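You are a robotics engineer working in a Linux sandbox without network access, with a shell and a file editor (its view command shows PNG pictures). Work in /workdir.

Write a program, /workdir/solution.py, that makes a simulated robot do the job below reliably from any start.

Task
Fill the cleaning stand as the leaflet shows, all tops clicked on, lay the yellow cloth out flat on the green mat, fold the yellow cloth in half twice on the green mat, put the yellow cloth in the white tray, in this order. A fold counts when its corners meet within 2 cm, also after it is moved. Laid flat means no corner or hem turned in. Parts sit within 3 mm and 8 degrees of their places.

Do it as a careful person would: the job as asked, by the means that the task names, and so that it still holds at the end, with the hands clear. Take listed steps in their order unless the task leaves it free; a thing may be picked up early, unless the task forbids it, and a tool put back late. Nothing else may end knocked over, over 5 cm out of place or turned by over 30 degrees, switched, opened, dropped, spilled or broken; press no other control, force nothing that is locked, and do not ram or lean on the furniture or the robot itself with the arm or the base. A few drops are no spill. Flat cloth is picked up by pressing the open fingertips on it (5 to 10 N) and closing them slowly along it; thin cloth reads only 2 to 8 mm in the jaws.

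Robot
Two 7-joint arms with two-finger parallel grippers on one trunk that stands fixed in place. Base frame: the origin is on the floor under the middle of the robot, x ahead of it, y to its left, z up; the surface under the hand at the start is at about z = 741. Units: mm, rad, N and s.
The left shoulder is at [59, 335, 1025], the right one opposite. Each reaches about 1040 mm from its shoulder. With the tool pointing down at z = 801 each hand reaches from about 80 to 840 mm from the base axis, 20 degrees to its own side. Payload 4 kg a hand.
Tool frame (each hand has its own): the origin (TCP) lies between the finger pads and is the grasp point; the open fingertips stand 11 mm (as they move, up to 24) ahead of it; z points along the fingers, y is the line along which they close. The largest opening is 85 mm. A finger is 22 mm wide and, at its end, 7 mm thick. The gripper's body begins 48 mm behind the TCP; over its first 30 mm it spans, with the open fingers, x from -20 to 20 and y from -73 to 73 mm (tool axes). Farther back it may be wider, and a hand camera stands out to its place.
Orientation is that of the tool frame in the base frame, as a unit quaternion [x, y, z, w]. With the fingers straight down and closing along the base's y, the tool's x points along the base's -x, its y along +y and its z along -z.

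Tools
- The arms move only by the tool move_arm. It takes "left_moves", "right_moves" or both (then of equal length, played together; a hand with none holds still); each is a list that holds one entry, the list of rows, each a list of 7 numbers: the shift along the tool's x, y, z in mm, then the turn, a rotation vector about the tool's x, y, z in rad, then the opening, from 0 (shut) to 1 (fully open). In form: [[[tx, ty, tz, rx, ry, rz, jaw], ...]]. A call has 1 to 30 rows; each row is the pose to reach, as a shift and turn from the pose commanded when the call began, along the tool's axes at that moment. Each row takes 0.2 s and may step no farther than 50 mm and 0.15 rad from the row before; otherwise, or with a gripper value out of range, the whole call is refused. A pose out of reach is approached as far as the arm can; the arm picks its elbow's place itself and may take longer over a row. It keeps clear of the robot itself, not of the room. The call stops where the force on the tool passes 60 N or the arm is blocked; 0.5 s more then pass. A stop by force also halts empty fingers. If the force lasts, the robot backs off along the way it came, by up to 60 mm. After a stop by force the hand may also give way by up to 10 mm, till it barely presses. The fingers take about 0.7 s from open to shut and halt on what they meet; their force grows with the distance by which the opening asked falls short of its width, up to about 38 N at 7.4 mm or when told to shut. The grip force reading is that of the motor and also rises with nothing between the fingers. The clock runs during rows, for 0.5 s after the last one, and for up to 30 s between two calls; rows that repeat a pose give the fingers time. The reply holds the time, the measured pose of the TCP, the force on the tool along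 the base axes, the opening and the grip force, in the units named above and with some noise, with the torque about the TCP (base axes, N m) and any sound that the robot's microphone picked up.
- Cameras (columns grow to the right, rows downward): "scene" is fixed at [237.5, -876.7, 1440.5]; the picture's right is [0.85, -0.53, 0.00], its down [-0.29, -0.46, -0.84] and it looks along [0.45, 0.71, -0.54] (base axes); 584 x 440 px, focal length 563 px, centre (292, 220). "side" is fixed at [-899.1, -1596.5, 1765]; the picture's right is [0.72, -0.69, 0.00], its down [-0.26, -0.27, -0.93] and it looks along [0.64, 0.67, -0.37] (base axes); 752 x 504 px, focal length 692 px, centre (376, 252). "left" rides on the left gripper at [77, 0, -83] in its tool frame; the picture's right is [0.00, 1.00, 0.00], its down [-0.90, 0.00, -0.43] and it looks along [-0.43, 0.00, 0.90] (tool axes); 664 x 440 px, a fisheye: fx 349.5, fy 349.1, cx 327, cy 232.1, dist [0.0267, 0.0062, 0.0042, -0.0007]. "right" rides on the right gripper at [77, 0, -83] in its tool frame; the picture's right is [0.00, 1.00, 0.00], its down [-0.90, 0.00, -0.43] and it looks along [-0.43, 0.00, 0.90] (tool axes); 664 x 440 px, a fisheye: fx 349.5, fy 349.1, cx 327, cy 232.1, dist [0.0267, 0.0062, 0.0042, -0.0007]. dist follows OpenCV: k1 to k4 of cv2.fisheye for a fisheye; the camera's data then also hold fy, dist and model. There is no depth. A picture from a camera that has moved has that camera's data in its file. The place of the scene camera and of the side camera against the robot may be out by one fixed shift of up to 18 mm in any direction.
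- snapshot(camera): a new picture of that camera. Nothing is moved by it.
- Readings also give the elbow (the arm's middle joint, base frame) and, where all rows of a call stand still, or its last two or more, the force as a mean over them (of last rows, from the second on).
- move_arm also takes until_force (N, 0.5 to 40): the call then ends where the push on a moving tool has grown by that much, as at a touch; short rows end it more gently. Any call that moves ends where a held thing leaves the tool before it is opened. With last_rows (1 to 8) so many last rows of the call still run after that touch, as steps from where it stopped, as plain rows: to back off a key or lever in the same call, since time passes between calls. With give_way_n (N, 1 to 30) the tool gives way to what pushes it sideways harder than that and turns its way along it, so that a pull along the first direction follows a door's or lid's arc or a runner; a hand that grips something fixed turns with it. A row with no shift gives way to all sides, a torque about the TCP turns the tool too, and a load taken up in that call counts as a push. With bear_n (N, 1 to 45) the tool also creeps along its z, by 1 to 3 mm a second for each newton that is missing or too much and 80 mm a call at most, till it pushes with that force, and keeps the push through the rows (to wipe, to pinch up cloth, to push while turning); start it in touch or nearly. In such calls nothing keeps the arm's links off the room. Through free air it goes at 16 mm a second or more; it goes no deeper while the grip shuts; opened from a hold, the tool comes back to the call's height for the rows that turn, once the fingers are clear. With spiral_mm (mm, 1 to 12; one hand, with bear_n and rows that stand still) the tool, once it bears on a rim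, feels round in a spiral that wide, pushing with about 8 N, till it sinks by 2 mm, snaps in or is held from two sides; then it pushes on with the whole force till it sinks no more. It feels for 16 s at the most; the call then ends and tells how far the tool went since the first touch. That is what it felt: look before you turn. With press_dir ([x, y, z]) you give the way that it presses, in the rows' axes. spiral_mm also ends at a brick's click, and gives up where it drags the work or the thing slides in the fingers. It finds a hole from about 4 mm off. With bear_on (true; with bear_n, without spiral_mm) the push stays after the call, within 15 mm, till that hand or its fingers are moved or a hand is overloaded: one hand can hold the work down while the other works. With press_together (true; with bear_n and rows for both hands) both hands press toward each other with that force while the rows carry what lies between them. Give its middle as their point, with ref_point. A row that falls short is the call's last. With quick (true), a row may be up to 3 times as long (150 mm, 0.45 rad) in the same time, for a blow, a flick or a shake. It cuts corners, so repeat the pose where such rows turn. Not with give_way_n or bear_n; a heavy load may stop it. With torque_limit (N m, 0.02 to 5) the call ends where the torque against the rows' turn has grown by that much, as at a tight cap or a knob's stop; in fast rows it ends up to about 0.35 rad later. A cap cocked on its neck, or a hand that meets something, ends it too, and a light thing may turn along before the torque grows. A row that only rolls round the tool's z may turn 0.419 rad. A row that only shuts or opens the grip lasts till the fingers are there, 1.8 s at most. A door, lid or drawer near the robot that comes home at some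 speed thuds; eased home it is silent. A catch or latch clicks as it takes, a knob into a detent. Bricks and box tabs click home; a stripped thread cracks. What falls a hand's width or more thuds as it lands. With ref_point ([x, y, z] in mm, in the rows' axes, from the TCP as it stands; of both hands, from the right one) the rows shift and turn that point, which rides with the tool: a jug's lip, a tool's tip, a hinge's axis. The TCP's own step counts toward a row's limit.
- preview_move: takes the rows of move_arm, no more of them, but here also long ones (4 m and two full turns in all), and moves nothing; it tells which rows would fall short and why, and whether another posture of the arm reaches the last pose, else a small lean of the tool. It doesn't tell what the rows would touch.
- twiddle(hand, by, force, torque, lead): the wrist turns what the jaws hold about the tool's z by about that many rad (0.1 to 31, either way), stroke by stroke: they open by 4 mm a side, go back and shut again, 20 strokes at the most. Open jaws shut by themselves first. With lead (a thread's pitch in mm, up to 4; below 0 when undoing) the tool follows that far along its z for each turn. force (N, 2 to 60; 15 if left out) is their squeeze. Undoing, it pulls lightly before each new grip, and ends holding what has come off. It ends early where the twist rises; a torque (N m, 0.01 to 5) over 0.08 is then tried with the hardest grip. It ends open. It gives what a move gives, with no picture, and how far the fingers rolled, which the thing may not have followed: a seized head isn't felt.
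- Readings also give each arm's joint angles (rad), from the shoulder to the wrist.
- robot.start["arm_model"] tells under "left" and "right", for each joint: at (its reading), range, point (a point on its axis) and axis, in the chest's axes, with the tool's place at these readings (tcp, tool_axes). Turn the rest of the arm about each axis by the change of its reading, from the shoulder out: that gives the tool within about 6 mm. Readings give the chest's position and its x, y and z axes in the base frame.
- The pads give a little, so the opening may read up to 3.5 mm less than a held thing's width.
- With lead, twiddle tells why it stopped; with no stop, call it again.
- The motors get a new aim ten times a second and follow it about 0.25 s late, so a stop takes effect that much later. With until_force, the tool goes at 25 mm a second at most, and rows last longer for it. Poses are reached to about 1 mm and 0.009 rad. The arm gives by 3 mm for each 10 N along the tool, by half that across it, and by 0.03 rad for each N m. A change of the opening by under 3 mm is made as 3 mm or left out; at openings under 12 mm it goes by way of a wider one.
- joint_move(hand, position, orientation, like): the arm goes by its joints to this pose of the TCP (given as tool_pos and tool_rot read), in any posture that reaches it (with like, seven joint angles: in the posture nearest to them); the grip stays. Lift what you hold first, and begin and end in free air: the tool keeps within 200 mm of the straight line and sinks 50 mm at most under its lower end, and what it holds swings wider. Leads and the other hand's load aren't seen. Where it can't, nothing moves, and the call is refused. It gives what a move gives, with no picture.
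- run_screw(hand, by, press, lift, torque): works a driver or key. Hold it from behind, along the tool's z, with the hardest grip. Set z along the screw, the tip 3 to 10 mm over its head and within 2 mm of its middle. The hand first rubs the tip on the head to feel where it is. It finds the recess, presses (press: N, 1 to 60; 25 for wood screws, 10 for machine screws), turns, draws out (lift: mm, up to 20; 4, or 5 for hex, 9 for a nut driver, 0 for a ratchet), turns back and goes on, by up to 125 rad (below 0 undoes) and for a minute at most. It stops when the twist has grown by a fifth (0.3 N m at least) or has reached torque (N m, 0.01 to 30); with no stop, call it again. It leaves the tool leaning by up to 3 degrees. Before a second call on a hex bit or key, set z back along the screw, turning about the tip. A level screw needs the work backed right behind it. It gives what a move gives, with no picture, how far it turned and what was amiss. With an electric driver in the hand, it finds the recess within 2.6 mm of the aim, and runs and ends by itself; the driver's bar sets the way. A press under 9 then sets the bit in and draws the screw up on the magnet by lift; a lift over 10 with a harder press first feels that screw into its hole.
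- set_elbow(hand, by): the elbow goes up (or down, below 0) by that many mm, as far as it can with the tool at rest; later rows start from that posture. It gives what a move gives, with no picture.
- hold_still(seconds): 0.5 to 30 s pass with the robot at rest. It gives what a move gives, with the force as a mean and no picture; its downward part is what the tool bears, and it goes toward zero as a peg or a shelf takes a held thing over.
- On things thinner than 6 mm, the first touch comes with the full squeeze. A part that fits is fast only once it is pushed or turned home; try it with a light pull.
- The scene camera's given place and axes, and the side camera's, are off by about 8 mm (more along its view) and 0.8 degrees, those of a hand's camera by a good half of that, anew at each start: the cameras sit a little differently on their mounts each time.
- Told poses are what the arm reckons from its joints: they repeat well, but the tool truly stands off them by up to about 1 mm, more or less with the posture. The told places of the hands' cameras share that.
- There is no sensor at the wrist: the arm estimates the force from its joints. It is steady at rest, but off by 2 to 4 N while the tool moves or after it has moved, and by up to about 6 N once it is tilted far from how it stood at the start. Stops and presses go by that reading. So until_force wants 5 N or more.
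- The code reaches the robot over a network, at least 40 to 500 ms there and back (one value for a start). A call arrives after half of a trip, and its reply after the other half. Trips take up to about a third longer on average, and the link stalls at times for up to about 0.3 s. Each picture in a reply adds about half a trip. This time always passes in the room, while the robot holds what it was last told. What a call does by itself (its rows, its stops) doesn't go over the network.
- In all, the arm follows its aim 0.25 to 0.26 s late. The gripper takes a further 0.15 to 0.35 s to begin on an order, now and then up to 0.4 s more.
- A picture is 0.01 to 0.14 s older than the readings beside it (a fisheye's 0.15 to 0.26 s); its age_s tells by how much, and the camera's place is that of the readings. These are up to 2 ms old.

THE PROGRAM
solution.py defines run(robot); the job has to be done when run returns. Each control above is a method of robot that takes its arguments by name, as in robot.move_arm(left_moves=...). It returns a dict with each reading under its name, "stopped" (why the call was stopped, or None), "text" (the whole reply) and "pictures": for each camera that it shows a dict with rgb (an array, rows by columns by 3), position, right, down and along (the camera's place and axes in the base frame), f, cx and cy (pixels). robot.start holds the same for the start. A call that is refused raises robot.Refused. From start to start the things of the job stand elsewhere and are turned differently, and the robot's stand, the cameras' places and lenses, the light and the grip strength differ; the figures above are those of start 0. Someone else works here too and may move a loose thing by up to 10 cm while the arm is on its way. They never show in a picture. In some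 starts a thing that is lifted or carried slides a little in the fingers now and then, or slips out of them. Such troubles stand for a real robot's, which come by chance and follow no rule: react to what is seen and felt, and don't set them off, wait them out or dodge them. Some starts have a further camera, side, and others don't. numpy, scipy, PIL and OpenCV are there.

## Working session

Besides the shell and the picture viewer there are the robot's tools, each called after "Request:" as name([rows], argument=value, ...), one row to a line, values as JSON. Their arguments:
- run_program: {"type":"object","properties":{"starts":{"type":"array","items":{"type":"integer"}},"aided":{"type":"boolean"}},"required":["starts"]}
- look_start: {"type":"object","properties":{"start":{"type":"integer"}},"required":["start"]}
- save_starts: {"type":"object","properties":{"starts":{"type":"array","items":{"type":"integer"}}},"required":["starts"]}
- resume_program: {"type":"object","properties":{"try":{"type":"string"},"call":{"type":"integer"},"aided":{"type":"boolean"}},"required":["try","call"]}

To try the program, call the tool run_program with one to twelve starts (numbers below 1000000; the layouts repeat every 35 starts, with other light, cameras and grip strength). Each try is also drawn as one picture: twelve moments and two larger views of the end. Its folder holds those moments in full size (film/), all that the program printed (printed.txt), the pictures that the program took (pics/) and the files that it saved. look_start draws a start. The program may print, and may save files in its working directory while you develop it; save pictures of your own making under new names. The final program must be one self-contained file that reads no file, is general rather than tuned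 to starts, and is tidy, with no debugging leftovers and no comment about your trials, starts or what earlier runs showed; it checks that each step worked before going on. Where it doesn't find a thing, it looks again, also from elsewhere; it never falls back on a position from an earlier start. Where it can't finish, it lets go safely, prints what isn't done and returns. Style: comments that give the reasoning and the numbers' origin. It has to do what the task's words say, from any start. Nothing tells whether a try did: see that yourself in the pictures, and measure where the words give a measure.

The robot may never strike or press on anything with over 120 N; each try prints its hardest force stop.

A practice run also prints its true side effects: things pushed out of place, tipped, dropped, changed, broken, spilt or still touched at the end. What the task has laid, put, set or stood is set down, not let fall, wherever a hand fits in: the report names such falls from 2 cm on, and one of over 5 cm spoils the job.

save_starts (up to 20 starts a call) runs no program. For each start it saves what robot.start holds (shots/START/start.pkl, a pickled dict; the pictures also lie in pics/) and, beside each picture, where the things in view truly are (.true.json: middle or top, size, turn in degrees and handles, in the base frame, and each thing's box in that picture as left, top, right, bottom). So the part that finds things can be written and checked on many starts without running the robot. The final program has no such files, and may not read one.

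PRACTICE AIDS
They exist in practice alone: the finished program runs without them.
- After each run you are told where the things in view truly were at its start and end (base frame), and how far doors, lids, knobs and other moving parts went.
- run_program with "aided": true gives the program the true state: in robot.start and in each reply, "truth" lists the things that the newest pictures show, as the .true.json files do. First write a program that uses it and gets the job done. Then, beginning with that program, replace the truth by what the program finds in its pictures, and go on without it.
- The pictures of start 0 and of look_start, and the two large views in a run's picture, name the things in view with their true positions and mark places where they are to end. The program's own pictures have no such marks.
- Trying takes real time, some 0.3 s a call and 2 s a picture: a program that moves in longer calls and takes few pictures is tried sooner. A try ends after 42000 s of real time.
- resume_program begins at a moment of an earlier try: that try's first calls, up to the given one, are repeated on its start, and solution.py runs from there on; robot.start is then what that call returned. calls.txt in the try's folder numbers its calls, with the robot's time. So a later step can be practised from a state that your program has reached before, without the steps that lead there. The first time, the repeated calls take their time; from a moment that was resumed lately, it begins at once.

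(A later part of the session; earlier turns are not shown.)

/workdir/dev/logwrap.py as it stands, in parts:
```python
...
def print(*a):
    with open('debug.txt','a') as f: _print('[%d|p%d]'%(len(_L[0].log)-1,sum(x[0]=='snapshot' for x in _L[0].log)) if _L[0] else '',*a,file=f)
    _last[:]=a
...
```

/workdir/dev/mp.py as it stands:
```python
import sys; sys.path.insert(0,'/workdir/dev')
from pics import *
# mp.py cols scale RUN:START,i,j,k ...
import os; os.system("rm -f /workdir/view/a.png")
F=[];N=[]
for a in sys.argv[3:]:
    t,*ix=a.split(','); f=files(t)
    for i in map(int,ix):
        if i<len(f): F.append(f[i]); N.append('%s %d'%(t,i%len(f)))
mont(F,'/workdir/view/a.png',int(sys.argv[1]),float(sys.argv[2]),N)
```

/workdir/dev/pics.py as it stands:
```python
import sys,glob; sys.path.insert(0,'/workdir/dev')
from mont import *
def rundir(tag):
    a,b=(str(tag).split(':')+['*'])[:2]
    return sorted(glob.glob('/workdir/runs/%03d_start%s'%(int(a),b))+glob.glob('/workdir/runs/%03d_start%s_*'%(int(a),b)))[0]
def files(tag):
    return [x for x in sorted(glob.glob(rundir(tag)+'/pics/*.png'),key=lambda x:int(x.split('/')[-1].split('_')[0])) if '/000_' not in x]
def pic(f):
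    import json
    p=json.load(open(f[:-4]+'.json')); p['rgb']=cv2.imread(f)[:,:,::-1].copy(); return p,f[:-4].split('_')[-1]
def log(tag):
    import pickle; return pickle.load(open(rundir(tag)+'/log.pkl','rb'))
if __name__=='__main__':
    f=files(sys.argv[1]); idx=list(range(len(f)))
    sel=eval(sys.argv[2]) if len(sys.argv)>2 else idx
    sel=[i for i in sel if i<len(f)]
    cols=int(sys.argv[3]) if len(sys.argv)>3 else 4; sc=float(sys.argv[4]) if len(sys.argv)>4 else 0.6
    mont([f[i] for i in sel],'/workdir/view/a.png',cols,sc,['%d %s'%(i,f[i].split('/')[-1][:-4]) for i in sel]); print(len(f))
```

View /workdir/view/a.png

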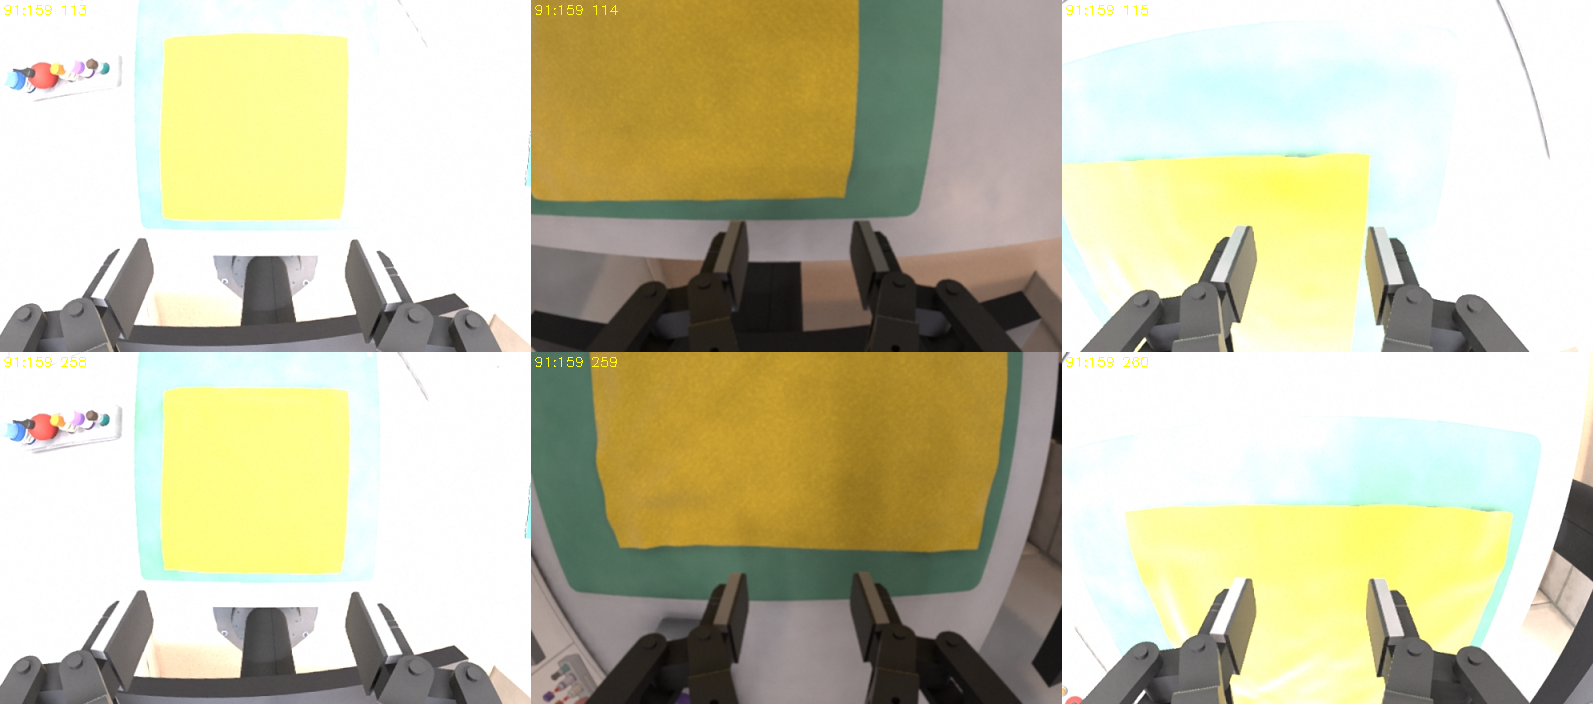

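```bash
cd /workdir && cat dev/src/75_clothhands.py
```

```text
# ---------------------------------------------------------------- handling cloth

SIDES = {"left": 1, "right": -1}
AHEAD, LEFT = heading(0), heading(np.pi / 2)
SIDEWAYS = 1.35  # the pitch of a hand that reaches for hanging cloth
LAYER = 0.9  # the cloth's thickness under a fingertip
THINNEST = 0.5  # empty jaws read less
TWO_LAYERS, EIGHT_LAYERS = 3.0, 5.0  # openings that hold them with about 3 and 13 N; crushed, they would pucker
PINCH = 50.0  # the fingers gather this much cloth; less gives no fold that they can hold


def park(rig, hand):
    rig.jaws[hand] = FULL_OPENING
    rig.swing_to(hand, [300, 300, 1030] if hand == "left" else [400, -450, 1030], tool_rot(0))


def park_both(rig):
    for hand in sorted(HANDS, key=lambda hand: rig.pos(hand)[0]):
        with contextlib.suppress(Trouble):
            park(rig, hand)


class ClothHands:
    """Pinches, carries and lays cloth. Places are those of the shut fingertips, and
    they and all yaws are in the mat's axes."""

    def __init__(self, rig, bench):
        self.rig, self.bench, self.mat = rig, bench, bench.mat
        self.holding = set()
        self.tray = None  # its middle and yaw

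    def pose(self, tips, rot):
        """The tool's pose with the fingertips' lowest edge at the height of `tips`."""
        return self.mat.to_base(tips) - tip_ahead(0) * rot[:, 2] + UP * (10 * abs(rot[2, 0]) + 7 * abs(rot[2, 1])), rot

    def tips(self, hand):
        pos, rot = self.rig.pose(hand)
        return (pos - self.pose(np.zeros(3), rot)[0]) @ self.mat.rot

    def yaw(self, hand):
        return yaw_and_lean(self.rig.rot(hand))[0] - self.mat.yaw

    def reaching(self, hand, tips, rot):
        """That pose, with the fingers tipped away from the shoulder as far as the reach demands."""
        arm = self.rig.arms[hand]
        axis = np.cross(heading(arm.outward(self.mat.to_base(tips))), UP)
        for lean in np.arange(0, 1.2, 0.02):
            pose = self.pose(tips, turn(axis * lean) @ rot)
            if arm.spare_reach(*pose) > 10 + min(tips[2] / 10, 20):
                break
        return pose

    def pinch_pose(self, hand, middle, yaws, rim_gap=40):
        """A pose with both fingertips on the cloth, at the first of these yaws that will do.
        For more reach the hand may only tip about the line along which it closes."""
        if abs(square_radius(middle, *self.tray) - TRAY / 2) < rim_gap:
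            raise Trouble("the tray's rim is in the way")
        for pitch, yaw in itertools.product((0, -0.1, 0.1, -0.2, 0.2, -0.3, 0.3, -0.45, 0.45, 0.6, 0.75, 0.9), yaws):
            pos, rot = self.pose(middle, pitched(self.mat.yaw + yaw, pitch))
            if (self.bench.clearance((pos, rot), PINCH, self.bench.cloud()) > 5
                    and all(self.rig.can_work_at(hand, pos + height * UP, rot) for height in (0, 70))):
                return pos, rot
        raise Trouble("the cloth is out of reach")

    def see(self, place, whole=True, hand="right"):
        """Look down on the cloth; it is looked for all along the bench if it is not at `place`."""
        elsewhere = [(-30, -60, 0), (-60, -370, 0), (-60, 200, 0), (120, -250, 0)]
        for attempt in range(8):
            target = self.mat.to_base(place)
            pitch = np.interp(target[0], [760, 1000], [0.25, 0.8])  # far places can only be seen aslant
            view = self.rig.look_at(hand, target, 435 + 10 * attempt, pitched(self.mat.yaw, pitch), 0.23)
            try:
                patch = Patch(view, self.mat)
            except Trouble:
                place = elsewhere[attempt % 4]
                continue
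            print('patch', patch.whole, '%.2f' % (patch.area / CLOTH ** 2), 'box', np.round(patch.box()[2:]), patch.side_lengths().round(), np.array([c.flaw for c in patch.four_corners()]).round(1)); CLOTH_(self.mat, snap=False) #DEV
            if patch.whole or not whole:
                return patch
            place = patch.middle
        raise Trouble("the yellow cloth is not in view")

    def approach(self, patch, poses, seen_within, opening=PINCH):
        """Bring open hands over their poses, and see that the cloth has not been moved meanwhile."""
        rig, middle = self.rig, np.mean([pos for pos, _ in poses.values()], axis=0)
        for hand, (pos, rot) in sorted(poses.items(), reverse=True):
            rig.jaws[hand] = opening
            rig.swing_to(hand, pos + 160 * UP + 60 * unit(pos - middle), rot, ASIDE[hand] * (len(poses) > 1))
        rig.travel({hand: [(pos + 70 * UP, rot)] for hand, (pos, rot) in poses.items()})
        if seen_within and not all(patch.still_there(rig.look(hand), at_height(self.tips(hand), 0), seen_within)
                                   for hand in poses):
            raise Trouble("the cloth is no longer where it was")

    def touch(self, hand, pos, rot):
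        self.rig.go(hand, pos + 30 * UP, rot)
        self.rig.feel(hand, pos - 24 * UP, rot, stride=5)
        print('felt', hand, self.tips(hand), 'pitch %.2f' % rot[2, 0]) #DEV

    def gather(self, poses):
        """Press the open fingertips on the cloth and close them slowly along it.
        Of layers that lie flat on each other, this takes the top one alone."""
        rig = self.rig
        for hand, pose in poses.items():
            self.touch(hand, *pose)
        jaws = np.pad(np.linspace(PINCH, 0, 15), (2, 3), "edge")
        for _ in range(3):  # the robot stops whenever it takes the sliding cloth for lost
            if not rig.fingers(poses, jaws, bear_n=7):
                break
            jaws = jaws[jaws <= max(min(map(rig.opening, poses)) - 3, 0)]
        print('pinched', *[(hand, rig.opening(hand), self.tips(hand)[2].round(1)) for hand in poses]); [rig.look(hand) for hand in poses] #DEV
        self.holding |= set(poses)
        self.check_hold()

    def pinch(self, patch, poses, seen_within=190):
        self.approach(patch, poses, seen_within)
        self.gather(poses)

    def pinch_corner(self, patch, corner, inward):
        """A pinch that takes all four layers of the folded cloth: one finger pins them down
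        inside the corner, and the other, lower by their thickness, sweeps in along the mat."""
        rig, opening, way = self.rig, PINCH + 12, self.mat.rot @ inward
        pos, rot = self.pinch_pose("right", corner + (PINCH - opening / 2) * inward, [bearing(inward) - np.pi / 2], 32)

        def rolled(jaw):
            """The tool's axes at that opening, and the way from the pinning fingertip to the TCP."""
            axes = turn(np.cross(way, UP) * 4 * LAYER / max(jaw + 7, 26)) @ rot  # a fingertip is 7 mm thick
            return axes, -axes @ [0, np.copysign(jaw / 2, way @ axes[:, 1]), tip_ahead(opening)]

        axes, arm = rolled(opening)
        pose = pos + tip_ahead(opening) * (rot - axes)[:, 2], axes
        self.approach(patch, {"right": pose}, 150, opening)
        self.touch("right", *pose)
        pin, jaws = rig.pos("right") - arm, np.pad(np.linspace(opening, EIGHT_LAYERS, 18), (2, 3), "edge")
        rig.send({"right": [(*rig.row_to("right", pin + rolled(jaw)[1], rolled(jaw)[0]), jaw) for jaw in jaws]}, bear_n=9)
        print('edge pinched', self.rig.opening('right'), self.tips('right'), corner + PINCH * inward); self.rig.look('right'); CLOTH_(self.mat, snap=False) #DEV
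        self.holding.add("right")
        self.check_hold()

    def shut_on(self, hand):
        """Close the fingers without pressing on anything; tells whether they caught cloth."""
        jaw = self.rig.jaws[hand]
        self.rig.fingers([hand], [*np.linspace(jaw, 0, 8), 0, 0, 0])
        print('shut', hand, self.tips(hand), self.rig.opening(hand)); self.rig.look(hand) #DEV
        if self.rig.opening(hand) > THINNEST:
            self.holding.add(hand)
        else:
            self.rig.fingers([hand], [jaw])
        return hand in self.holding

    def take_lowest_corner(self, hand, holder):
        """Take what hangs lowest from the other hand: that can only be a corner. The hand
        comes from the side with its camera underneath, which looks level at a pitch of 1.1."""
        rig, side, top, widths = self.rig, SIDES[hand], self.tips(holder), {}
        outward, yaw = side * self.mat.rot @ LEFT, self.mat.yaw + side * np.pi / 2
        rig.jaws[hand] = FULL_OPENING
        rig.swing_to(hand, self.mat.to_base(at_height(top, 265)) + 190 * outward, pitched(yaw, -1.1))
        # The corner has to hang edge on, or the fingers would only push it away.
        for spin in side * np.array([-1.6, -0.9, -0.2, 0.5]):
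            self.carry({holder: [(top, spin, 0)] * 3})
            widths[spin] = np.ptp(hanging_tip([rig.look(hand)], self.mat, top, depth=0)[:, 0])
            if widths[spin] < 42:
                break
        self.carry({holder: [(top, min(widths, key=widths.get), 0)]})
        height, views = hanging_tip([rig.look(hand)], self.mat, top, depth=0)[:, 2].min(), []
        for x, y in ((-110, 150), (90, 150), (0, 130)):
            rig.go(hand, self.mat.to_base(at_height(top, height + 50) + x * AHEAD) + y * outward, within=10)
            views.append(rig.look(hand))
        tip = hanging_tip(views, self.mat, top)
        grip = at_height(tip.mean(axis=0), max(tip[:, 2].min() + 26, 105))  # the camera stays off the bench
        print('lowest', hand, np.round(list(widths.values())), height, grip); CLOTH_(self.mat, 'hanging', False) #DEV
        rot = pitched(yaw, -SIDEWAYS)
        pos = self.mat.to_base(grip) - 5 * rot[:, 2]
        rig.jaws[hand] = 70
        rig.travel({hand: [(pos + 90 * outward, rot), (pos, rot)]}, stride=15)
        if not self.shut_on(hand):
            rig.go(hand, pos + 140 * outward, within=10)
        return hand in self.holding

    def hand_over(self, hand):
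        """The other hand hangs the cloth up, this one takes its lowest corner, and the two come level."""
        holder, side = min(set(HANDS) - {hand}), SIDES[hand]
        if hand in self.holding:
            self.release([hand])
        self.carry({holder: [(at_height(self.mat.to_local([530, -15 - 115 * side, 0]), 480), -side * np.pi / 2, 0)]})
        if not any(self.take_lowest_corner(hand, holder) for _ in range(3)):
            raise Trouble("the fingers miss the hanging corner")
        middle, half, _ = self.grips()
        angles = np.linspace(0.3, np.pi / 2, 5)
        spokes = [(half - 8) * (side * np.sin(angle) * LEFT - np.cos(angle) * UP) for angle in angles]
        least_pitch = 0.7 * (half < 100)  # upright, the hands can't come closer than 170 mm
        print('chord', 2 * half) #DEV
        self.carry({hand: [(middle + spoke, side * np.pi / 2, -max(SIDEWAYS * np.cos(angle), least_pitch))
                           for spoke, angle in zip(spokes, angles)],
                    holder: [(middle - spoke, yaw, 0)
                             for spoke, yaw in zip(spokes, np.linspace(self.yaw(holder), -side * np.pi / 2, 5))]})

    def has_hold(self):
        return all(self.rig.opening(hand) > THINNEST and self.rig.squeeze(hand) > 0.6 for hand in self.holding)

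    def check_hold(self):
        if not self.has_hold():
            raise Trouble("the cloth is not in the fingers")

    def tighten(self):
        """For a light grip. The jaws may lag, miss the opening by 1 mm, or at first squeeze hard and then grip anew."""
        rig = self.rig
        for step, hand in itertools.product((0, 0.5, 0.5, 0, 0.5, 0, 0), sorted(self.holding)):
            if not 2.8 < rig.squeeze(hand) < 22:
                rig.fingers([hand], [rig.jaws[hand] - step * (rig.squeeze(hand) < 22)] * 8)
                print('tighten', hand, self.rig.jaws[hand], self.rig.opening(hand), self.rig.squeeze(hand)) #DEV
        self.check_hold()

    def carry(self, paths, stride=30):
        """Move the hands together, each through its list of (tips, yaw, pitch)."""
        self.rig.travel({hand: [self.reaching(hand, tips, pitched(self.mat.yaw + yaw, pitch)) for tips, yaw, pitch in path]
                         for hand, path in paths.items()}, within=8, stride=stride)
        self.check_hold()

    def grips(self):
        """The middle between the hands that hold, half their distance, and the yaw that they face."""
        left, right = (self.tips(hand if hand in self.holding else min(self.holding)) for hand in HANDS)
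        return (left + right) / 2, norm(left - right) / 2, bearing(across(right - left))

    def carry_abreast(self, path, half, stride=30, left_lower=0.0):
        """Both hands, 2 * half apart, take their middle through a list of (place, yaw)."""
        paths = {}
        for hand, side in SIDES.items():
            askew = wrap(self.yaw(hand) - self.grips()[2])  # on the way, the pads come in line with the cloth
            turns = np.linspace(askew, np.copysign(np.pi / 2, askew), len(path))
            drops = [left_lower * (side > 0)] * (len(path) - 1) + [0]
            paths[hand] = [(place + side * half * across(heading(yaw)) - drop * UP, yaw + own, 0)
                           for (place, yaw), own, drop in zip(path, turns, drops)]
        self.carry(paths, stride)

    def widen(self, half):
        """Draw the hands apart till they are 2 * half apart, or the cloth is taut."""
        _, apart, yaw = self.grips()

        def routes(run):
            return {hand: [(self.rig.pos(hand) + side * run * across(heading(self.mat.yaw + yaw)), self.rig.rot(hand))]
                    for hand, side in SIDES.items()}

        if half > apart + 3 and self.rig.play(routes(half - apart), stride=3, until_force=7):
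            self.rig.travel(routes(-6), within=8)
        print('widen', half, apart, self.grips()[1]) #DEV
        self.check_hold()

    def release(self, hands, opening=45):
        self.holding -= set(hands)
        self.rig.fingers(hands, [15, opening, opening])
        self.lift(hands)

    def lift(self, hands):
        """Draw the fingers back along themselves, then rise clear of all that stands on the bench."""
        routes = {}
        for hand in hands:
            pos, rot = self.rig.pose(hand)
            pos = pos - 45 * rot[:, 2]
            routes[hand] = [(self.rig.arms[hand].within_reach(own, rot), rot)
                            for own in (pos, at_height(pos, max(pos[2], self.mat.centre[2] + 195)))]
        if self.rig.play(routes, stride=30):  # the robot also stops where cloth parts from open fingers
            self.rig.travel({hand: own[-1:] for hand, own in routes.items()}, within=60, stride=30)

    def slide(self, ways, moves, spin=0.0, **options):
        """Move hands from where they are, each along its way and turning by `spin`, through (run, rise, opening)."""
        self.holding = set()
        self.rig.send({hand: [(*[run * self.mat.rot @ way + rise * UP, run * spin * UP] @ self.rig.rot(hand), jaw)
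                              for run, rise, jaw in moves] for hand, way in ways.items()}, **options)
        print('slid', *[(self.tips(h).round(), self.rig.force(h)) for h in ways], self.rig.state['stopped']) #DEV
        self.lift(ways)

    def iron(self, patch, corner):
        """Take a pucker out of a corner: one hand presses on it, and the other, which
        presses harder on the cloth's middle, draws it out from under those fingers."""
        way = unit(patch.middle - corner.tip)
        presser, hand = sorted(HANDS, key=lambda hand: SIDES[hand] * way[1])
        poses = {hand: self.pose(corner.tip + 230 * way, self.pinch_pose(hand, corner.tip + 305 * way, [0])[1]),
                 presser: self.pinch_pose(presser, corner.tip + 20 * way, [0], 15)}
        self.approach(patch, poses, 0, 0)
        for own, pose in poses.items():
            self.touch(own, *pose)
        self.rig.fingers([presser], [0] * 8, bear_n=5, bear_on=True)
        self.slide({hand: way}, [(run, 0, 0) for run in (0, 0, *np.linspace(0, 75, 20))], bear_n=20)
        self.lift([presser])

    def keep_one_hold(self):
        """After a mishap: one hand keeps what it has, and the other gets clear. Tells whether one had anything."""
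        keepers = [hand for hand in sorted(self.holding) if self.rig.opening(hand) > THINNEST]
        if keepers:
            other = min(set(HANDS) - {keepers[0]})
            self.release([other])
            park(self.rig, other)
        return bool(keepers)

    def let_go(self):
        """After a mishap: set the cloth down if it still hangs from a hand, and get both hands clear."""
        rig = self.rig
        keepers = [hand for hand in HANDS if rig.jaws[hand] == 0 and rig.opening(hand) > THINNEST
                   and (self.tips(hand)[2] > 130 or self.tips(hand)[0] < BENCH_FRONT + 40)][-1:]
        self.holding = set()
        for hand in sorted(HANDS, key=keepers.count):
            with contextlib.suppress(Trouble):
                if hand in keepers:
                    spot = np.array([-60, 60 * SIDES[hand] - 60, 0])
                    rig.play({hand: [(rig.pos(hand) + max(200 - self.tips(hand)[2], 0) * UP, rig.rot(hand))]})
                    rig.swing_to(hand, *self.pose(at_height(spot, 250), pitched(self.mat.yaw + SIDES[hand], 0)))
                    self.carry({hand: [(at_height(spot, 50), SIDES[hand], 0)]})
            with contextlib.suppress(Trouble):
                self.release([hand])
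                if keepers:
                    park(rig, hand)
        park_both(rig)


def laying_path(end, way, hang, drag):
    """Places through which cloth that hangs that far down is laid out behind the hands.
    The start is shallow, so that the hem is dragged out by `drag` mm rather than tucked under."""
    start = at_height(end - way * (hang - end[2] + drag), hang + 15)
    return [start + 40 * UP, start, start + way * (drag + 50) - 60 * UP, end]
```

```bash
cd /workdir && cat dev/src/70_clothsight.py
```

```text
# ---------------------------------------------------------------- seeing the cloth

CLOTH = 297.0  # its side when it lies relaxed; it can be pushed together by some per cent
TRAY, TRAY_RIM = 212.0, 23.0  # the side of the tray's rim, and its height over the mat


def yellowness(view):
    """From -1 to 1, and 0 half way across the cloth's edge."""
    red, green_part, blue = cv2.split(cv2.GaussianBlur(view.colour, (0, 0), 0.7))
    return np.clip(4 * ((np.minimum(red, green_part) - blue) / (green_part + 0.03) - 0.31), -1, 1)


def across(direction):
    return np.cross(UP, direction)


def square_radius(points, middle, yaw):
    """Half the side of the least square with that middle and yaw that holds the points."""
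    return np.abs(((points - middle) @ turn(yaw * UP))[..., :2]).max()


def line_through(points):
    """The best straight line: a point, its direction from first to last, and the worst miss."""
    middle = points.mean(axis=0)
    direction = np.linalg.svd(points - middle, full_matrices=False)[2][0]
    direction *= np.sign(direction @ (points[-1] - points[0]))
    return middle, direction, np.abs((points - middle) @ across(direction)).max()


def hanging_tip(views, mat, top, depth=130):
    """The lowest 30 mm of the cloth that hangs from `top`, as those points (mat's axes) within
    `depth` of it along y that every view shows yellow, or all but one in which a finger hides them."""
    points = at_height(top, 0) + np.mgrid[-130:131:3, -depth:depth + 1:3, 50:int(top[2]) - 70:2].reshape(3, -1).T
    hidden = np.zeros(len(points))
    for view in views:
        pixels = np.rint(view.project(mat.to_base(points))).astype(int)
        inside = view.inside(pixels)
        columns, rows = pixels[inside].T
        fingers = view.own_fingers()
        yellow = ndimage.binary_dilation(yellowness(view) > -0.25, iterations=2)  # edge on, the tip is very thin
        cloth = np.any([fingers, *blobs(yellow | fingers, 2000)], axis=0)
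        hidden = hidden[inside] + fingers[rows, columns]
        keep = cloth[rows, columns] & (hidden < len(views) / 2)
        points, hidden = points[inside][keep], hidden[keep]
    if len(points) < 30:
        raise Trouble("the cloth does not hang from the hand")
    lowest = points[np.argmin(points[:, 2] + 10 * hidden)]
    return points[(np.abs(points - lowest) <= [40, 40, 30]).all(axis=1)]


def search_tray(views, mat):
    """The middle of the tray and the yaw of its sides (mat's axes), from its rim: a thin bright square."""
    pitch = 1.5
    x, y = np.meshgrid(np.arange(-100, 520, pitch), np.arange(-600, -30, pitch))
    grid = np.dstack([x, y, np.full_like(x, TRAY_RIM)])
    ridges = [cv2.morphologyEx(np.log(view.value + 0.05), cv2.MORPH_TOPHAT, disc(3)) for view in views]
    ridge = seen_from_above(views, [np.minimum(own / 0.08, 1) for own in ridges],
                            [view.own_fingers() for view in views], mat.to_base(grid))
    best = (0.0, None, None)
    for yaw in np.arange(-np.pi / 4, np.pi / 4, 0.02):
        corners = 110 + ring(TRAY / np.sqrt(2) / pitch, 4) @ turn(UP * (yaw + np.pi / 4)).T
        square = cv2.polylines(np.zeros((221, 221), np.float32), [np.rint(corners[:, :2]).astype(np.int32)], True, 1.0)
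        match = cv2.filter2D(ridge, -1, square / square.sum(), borderType=cv2.BORDER_CONSTANT)
        if match.max() > best[0]:
            best = (match.max(), at_height(grid.reshape(-1, 3)[np.argmax(match)], 0), yaw)
    print('tray', best, mat.to_base(best[1]), np.degrees(best[2] + mat.yaw)) #DEV
    return best[1:] if best[0] > 0.4 else None  # that share of the rim has to show


class Corner:
    """Where two stretches of an outline meet; both run away from there in steps of 1 mm."""

    def __init__(self, stretches):
        (a, first, bend_a), (b, second, bend_b) = (line_through(own[8:48]) for own in stretches)
        self.edges, self.inward = (first, second), unit(first + second)
        self.angle = wrap(bearing(second) - bearing(first))
        self.point = a + first * ((b - a) @ across(second)) / min(first @ across(second), -0.3)
        self.tip = stretches[0][0]
        # Below 1 for a corner of the cloth that lies open: square, sharp, and with straight edges.
        self.flaw = max(abs(self.angle - np.pi / 2) / 0.3, norm(self.point - self.tip) / 8.5, max(bend_a, bend_b) / 2.4)


class Patch:
    """The cloth as one view from above shows it, in the mat's axes."""

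    def __init__(self, view, mat):
        x, y = np.meshgrid(np.arange(BENCH_FRONT - 60, 460), np.arange(-680, BENCH_LEFT))
        self.mat, self.grid = mat, np.dstack([x, y, np.zeros_like(x)])
        yellow, known = self.yellow_in(view)
        if not (found := blobs(yellow, 4000)):
            raise Trouble("the yellow cloth is not in view")
        self.mask = ndimage.binary_fill_holes(found[0])
        self.whole = known[ndimage.binary_dilation(self.mask, iterations=3)].all()
        self.points = self.grid[self.mask]
        self.area, self.middle = len(self.points), self.points.mean(axis=0)
        self.depth = ndimage.distance_transform_edt(self.mask)  # how far inside the outline
        light = sample(np.log(view.colour[..., 1] + 0.05), view.project(mat.to_base(self.grid)))
        self.light = cv2.GaussianBlur(light, (0, 0), 1.5)
        # The outline runs anticlockwise in even steps of 1 mm.
        rim = ndimage.gaussian_filter1d(outline(self.mask)[::-1], 1.0, axis=0, mode="wrap") + self.grid[0, 0, :2]
        walked = np.cumsum(np.linalg.norm(rim - np.roll(rim, 1, axis=0), axis=1))
        steps = np.arange(walked[-1])
        self.outline = np.column_stack([*(np.interp(steps, walked, axis) for axis in rim.T), 0 * steps])
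        self.corners = sorted(map(self.corner_at, self.bends()), key=lambda corner: corner.flaw)

    def yellow_in(self, view):
        """Which points of the grid are yellow in that view, and which it shows at all.
        The sheen on a ridge is pale, so thin slits are closed."""
        pixels = view.project(self.mat.to_base(self.grid + 1.5 * UP))
        known = view.inside(pixels) & (sample(view.own_fingers().astype(np.float32), pixels) < 0.5)
        yellow = known & (sample(yellowness(view), pixels) > 0)
        return cv2.morphologyEx(yellow.astype(np.uint8), cv2.MORPH_CLOSE, disc(4)) > 0, known

    def still_there(self, view, point, radius):
        """Whether a close view shows the outline round that point where it was, within some 10 mm."""
        yellow, known = self.yellow_in(view)
        known &= np.linalg.norm(self.grid - point, axis=2) < radius
        rim = self.mask & ~ndimage.binary_erosion(self.mask)
        print('still', np.sum(known & (yellow != self.mask)) / max(np.sum(known & rim), 1), np.sum(known & rim)) #DEV
        return np.sum(known & (yellow != self.mask)) <= 10 * np.sum(known & rim)

    def bends(self):
        """The steps at which the outline turns left sharply."""
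        ahead, behind = np.roll(self.outline, -12, axis=0) - self.outline, self.outline - np.roll(self.outline, 12, axis=0)
        turning = np.arctan2(np.cross(behind, ahead)[:, 2], np.sum(behind * ahead, axis=1))
        return np.flatnonzero((turning > 0.6) & (turning == ndimage.maximum_filter1d(turning, 31, mode="wrap")))

    def corner_at(self, step):
        reach = np.arange(min(int(CLOTH), len(self.outline) // 2))
        return Corner([self.outline[(step + way * reach) % len(self.outline)] for way in (1, -1)])

    def farthest(self, direction):
        """The corner, good or bad, that lies farthest that way."""
        return max(self.corners or [self.corner_at(np.argmax(self.outline @ direction))],
                   key=lambda corner: corner.tip @ direction)

    def inward(self, point, radius=45):
        return unit(self.points[np.linalg.norm(self.points - point, axis=1) < radius].mean(axis=0) - point)

    def next_corner(self, held):
        """Of the corners on the robot's side, the outermost as seen from the held one at the left.
        No cloth lies beyond the line between the two, where it would stay draped over it."""
        far = [corner for corner in self.corners if norm(corner.tip - at_height(held, 0)) > 130]
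        return min(far or [self.farthest(-LEFT)], key=lambda corner: bearing(across(corner.tip - held)))

    def true_edges(self):
        """Pairs of open corners with a whole side between them; seen from outside, the left one first."""
        pairs = itertools.permutations([corner for corner in self.corners if corner.flaw < 1], 2)
        return [(left.point, right.point) for left, right in pairs
                if 0.88 * CLOTH < norm(side := right.point - left.point) < 1.05 * CLOTH
                and min(left.edges[0] @ side, -right.edges[1] @ side) > 0.95 * norm(side)]

    def shadows(self):
        """Where narrow shadows lie; smooth cloth has none."""
        return cv2.morphologyEx(self.light, cv2.MORPH_BLACKHAT, disc(7)) > 0.08

    def creases(self):
        """The area of those shadows, well inside the outline."""
        return np.sum(self.shadows() & (self.depth > 20))

    def flaw_at(self, corner):
        """Below 1 where the corner lies open. One that curls keeps its outline, but is 30 % darker, not 10."""
        light = self.light[(self.depth > 4) & (np.linalg.norm(self.grid - corner.tip, axis=2) < 35)]
        return max(corner.flaw, (np.median(light) - light.min()) / 0.18 if len(light) else 0)

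    def smooth_place(self):
        """As far out as smooth cloth leaves room for a pinch, best to the far left, where a
        folded cloth has its corners; and the radius of the largest smooth circle."""
        room = ndimage.distance_transform_edt(self.mask & ~self.shadows())[self.mask]
        worth = np.minimum(room, 42) + 0.01 * np.linalg.norm(self.points - self.middle + [10, 20, 0], axis=1)
        return self.points[np.argmax(worth)], room.max()

    def is_flat(self, slack):
        """Four true corners and the full size: no corner or hem is turned in. The least tuck shortens a side by 10 mm."""
        return (self.area > 0.95 * CLOTH ** 2 and self.side_lengths().min() > 0.97 * CLOTH - 1.5 * slack
                and max(map(self.flaw_at, self.four_corners())) < 1.15 + slack / 6)

    def is_rectangle(self, length, width, less=10, more=11, share=0.92):
        """Whether it fills a rectangle of about that size. Edges that miss each other by
        14 mm in a fold add 7 mm to the length, and the fold's bulge adds about 4 more."""
        _, _, *size = self.box()
        excess = np.array(size) - [length, width]
        print('rectangle?', excess, self.area / np.prod(size), self.creases()) #DEV
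        return -less < excess.min() and excess.max() < more and self.area > share * np.prod(size)

    def box(self):
        """The least rectangle round the cloth: its middle, the direction of the axis that
        points most nearly at the robot, and its length that way and across."""
        (x, y), _, degrees = cv2.minAreaRect(self.outline[:, :2].astype(np.float32))
        way = -heading(wrap(4 * np.radians(degrees)) / 4)
        return np.array([x, y, 0.0]), way, np.ptp(self.outline @ way), np.ptp(self.outline @ across(way))

    def four_corners(self):
        """Of a roughly rectangular cloth, anticlockwise from the near left one."""
        way = self.box()[1]
        return [self.farthest(heading(bearing(way) + (k - 0.5) * np.pi / 2)) for k in range(4)]

    def side_lengths(self):
        """The near, right, far and left side."""
        points = np.array([corner.point for corner in self.four_corners()])
        return np.linalg.norm(np.roll(points, -1, axis=0) - points, axis=1)
```

```bash
cd /workdir/dev && python3 mp.py 3 0.8 91:159,113,114,115,258,259,260
```

```text
(no output)
```

View /workdir/view/a.png

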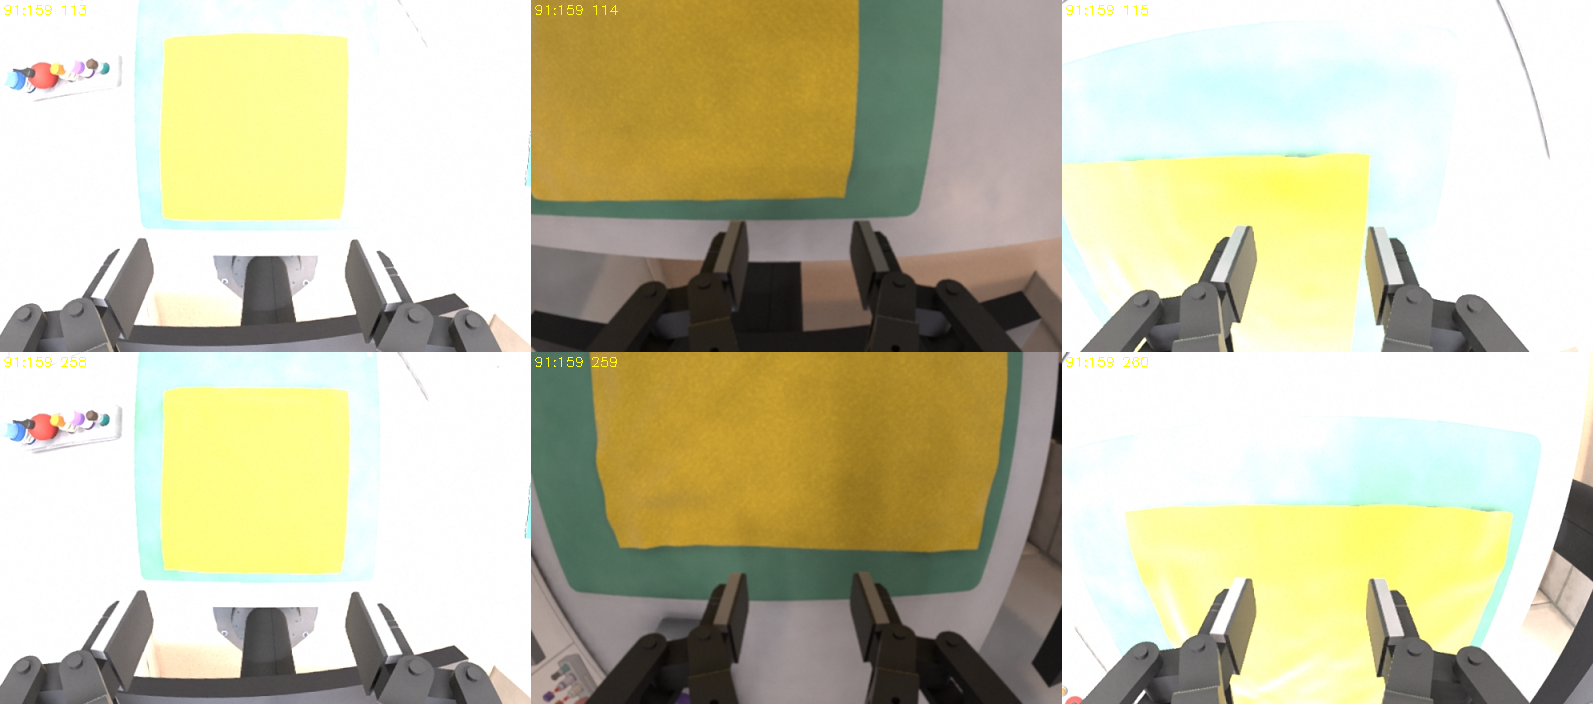

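```bash
cd /workdir && cat dev/src/10_cam.py | sed -n 1,140p; ls runs/091_start159/pics | head -12; dev/d.sh 91 159 'still' 120 | head -30
```

```text
# ---------------------------------------------------------------- pictures

class View:
    """A hand camera's picture and the fisheye projection that goes with it."""

    def __init__(self, picture, hand, tool_pose, opening, mount):
        self.hand, self.opening = hand, opening
        self.tool_pos, self.tool_rot = tool_pose
        self.rgb = np.ascontiguousarray(picture["rgb"], np.uint8)
        self.told_focal = np.array([picture["f"], picture.get("fy", picture["f"])], float)
        self.centre = np.array([picture["cx"], picture["cy"]], float)
        self.told_pos = np.array(picture["position"], float)
        self.told_rot = np.column_stack([picture[k] for k in ("right", "down", "along")])
        # Radius in the picture (in focal lengths) against the angle off the axis.
        self.angles = np.linspace(0.0, 1.55, 400)
        if picture.get("model") == "fisheye":
            self.radii = self.angles * np.polyval([*picture["dist"][::-1], 1.0], self.angles ** 2)
        else:
            self.radii = np.tan(self.angles)
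        self.remount(mount)
        # Bench and walls are grey, so the near-grey pixels give brightness and colour cast.
        raw = self.rgb.astype(np.float32)
        few = raw[::4, ::4].reshape(-1, 3)
        grey = few[(few.min(1) > 0.78 * few.max(1)) & (few.max(1) > 60)]
        self.colour = raw / (np.median(grey, axis=0) if len(grey) > 300 else np.float32(150))
        hsv = cv2.cvtColor(cv2.GaussianBlur(self.colour, (0, 0), 0.7), cv2.COLOR_RGB2HSV)
        self.hue, self.saturation, self.value = cv2.split(hsv)
        self.paint_maps = {}

    def hued(self, low, high, saturation, value=0.2):
        """Pixels with a hue from low to high (degrees, may pass 360)."""
        return (((self.hue - low) % 360 < high - low) & (self.saturation > saturation)
                & (self.value > value))

    def remount(self, mount):
        """Correct the told data: shift and turn in camera axes, then focal length."""
        self.pos = self.told_pos + self.told_rot @ mount[:3]
        self.rot = self.told_rot @ turn(mount[3:6])
        self.focal = self.told_focal * (1 + mount[6])

    def project_tool(self, points):
        return self.project(self.tool_pos + np.asarray(points, float) @ self.tool_rot.T)

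    def project(self, points):
        local = (np.asarray(points, float) - self.pos) @ self.rot
        off_axis = np.maximum(np.hypot(local[..., 0], local[..., 1]), 1e-9)
        radius = np.interp(np.arctan2(off_axis, local[..., 2]), self.angles, self.radii)
        return local[..., :2] * (radius / off_axis)[..., None] * self.focal + self.centre

    def rays(self, pixels):
        flat = (np.asarray(pixels, float) - self.centre) / self.focal
        angle = np.interp(np.linalg.norm(flat, axis=-1), self.radii, self.angles)[..., None]
        return np.concatenate([unit(flat) * np.sin(angle), np.cos(angle)], -1) @ self.rot.T

    def on_plane(self, pixels, z):
        rays = self.rays(pixels)
        return self.pos + rays * ((z - self.pos[2]) / np.minimum(rays[..., 2:], -1e-3))

    def inside(self, pixels, margin=0):
        rows, columns = self.rgb.shape[:2]
        u, v = pixels[..., 0], pixels[..., 1]
        return (u >= margin) & (v >= margin) & (u <= columns - 1 - margin) & (v <= rows - 1 - margin)

    def covered_by(self, clouds, margin=2):
        """The pixels that the convex hulls of these point clouds hide."""
        mask = np.zeros(self.rgb.shape[:2], np.uint8)
        for cloud in clouds:
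            cv2.fillConvexPoly(mask, cv2.convexHull(np.rint(self.project(cloud)).astype(np.int32)), 1)
        return cv2.dilate(mask, disc(margin)) > 0

    def own_fingers(self):
        return self.covered_by(self.tool_pos + box_corners(finger_boxes(self.opening)) @ self.tool_rot.T)


def disc(radius):
    return cv2.getStructuringElement(cv2.MORPH_ELLIPSE, (2 * radius + 1, 2 * radius + 1))


def sample(image, pixels):
    """Bilinear values of an image at an array of (column, row) places."""
    pixels = np.asarray(pixels, np.float32)
    grid = pixels if pixels.ndim == 3 else pixels.reshape(1, -1, 2)
    values = cv2.remap(image, grid, None, cv2.INTER_LINEAR, borderMode=cv2.BORDER_REPLICATE)
    return values.reshape(pixels.shape[:-1] + image.shape[2:])


def blobs(mask, least=1):
    """Masks of the connected regions of at least that many pixels, largest first."""
    count, labels, stats, _ = cv2.connectedComponentsWithStats(mask.astype(np.uint8))
    order = sorted(range(1, count), key=lambda k: -stats[k, cv2.CC_STAT_AREA])
    return [labels == k for k in order if stats[k, cv2.CC_STAT_AREA] >= least]


def outline(mask):
    contours = cv2.findContours(mask.astype(np.uint8), cv2.RETR_EXTERNAL, cv2.CHAIN_APPROX_NONE)[0]
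    return max(contours, key=cv2.contourArea)[:, 0].astype(float)


def peak_offsets(strength, offsets):
    """Place and height of each row's highest value, refined by a parabola."""
    best = np.argmax(strength[:, 1:-1], axis=1) + 1
    before, top, after = (strength[np.arange(len(best)), best + k] for k in (-1, 0, 1))
    fine = np.clip(0.5 * (before - after) / np.minimum(before - 2 * top + after, -1e-9), -1, 1)
    return offsets[best] + fine * (offsets[1] - offsets[0]), top


000_left.json
000_left.png
000_right.json
000_right.png
000_scene.json
000_scene.png
000_side.json
000_side.png
007_left.json
007_left.png
011_left.json
011_left.png
## 159
[507|p115] still 1.4447592067988668 353
[508|p116] still 40.639686684073105 383
[527|p118] still 1.7401129943502824 354
[528|p119] still 15.399470899470899 378
[547|p121] still 1.3626062322946175 353
[548|p122] still 14.758620689655173 377
[733|p160] still 1.0 353
[734|p161] still 21.787798408488065 377
[753|p163] still 1.8253521126760563 355
[754|p164] still 13.492021276595745 376
[773|p166] still 1.1823361823361824 351
[774|p167] still 28.298666666666666 375
[1094|p237] still 0.8835227272727273 352
[1095|p238] still 20.16755319148936 376
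[1114|p240] still 1.2994350282485876 354
[1115|p241] still 27.153846153846153 377
[1134|p243] still 0.7818696883852692 353
[1135|p244] still 18.0 374
[1227|p260] still 2.1252236135957068 559
[1228|p261] still 22.5146771037182 511
[1247|p263] still 2.335714285714286 560
[1248|p264] still 18.554455445544555 505
[1267|p266] still 2.2867383512544803 558
[1268|p267] still 12.535714285714286 504
```

```bash
cd /workdir && python3 - <<'E'
import glob,cv2,numpy as np
fs=sorted(glob.glob('runs/091_start159/pics/*right.png'))
print(len(fs),fs[:4])
ims=[cv2.imread(f) for f in fs[:4]]+[cv2.imread(f) for f in sorted(glob.glob('runs/091_start159/pics/*left.png'))[:2]]
cv2.imwrite('view/a.png',np.vstack([np.hstack(ims[:3]),np.hstack(ims[3:6])])[::4*1//4,::1])
E
```

```text
93 ['runs/091_start159/pics/000_right.png', 'runs/091_start159/pics/033_right.png', 'runs/091_start159/pics/037_right.png', 'runs/091_start159/pics/041_right.png']
```

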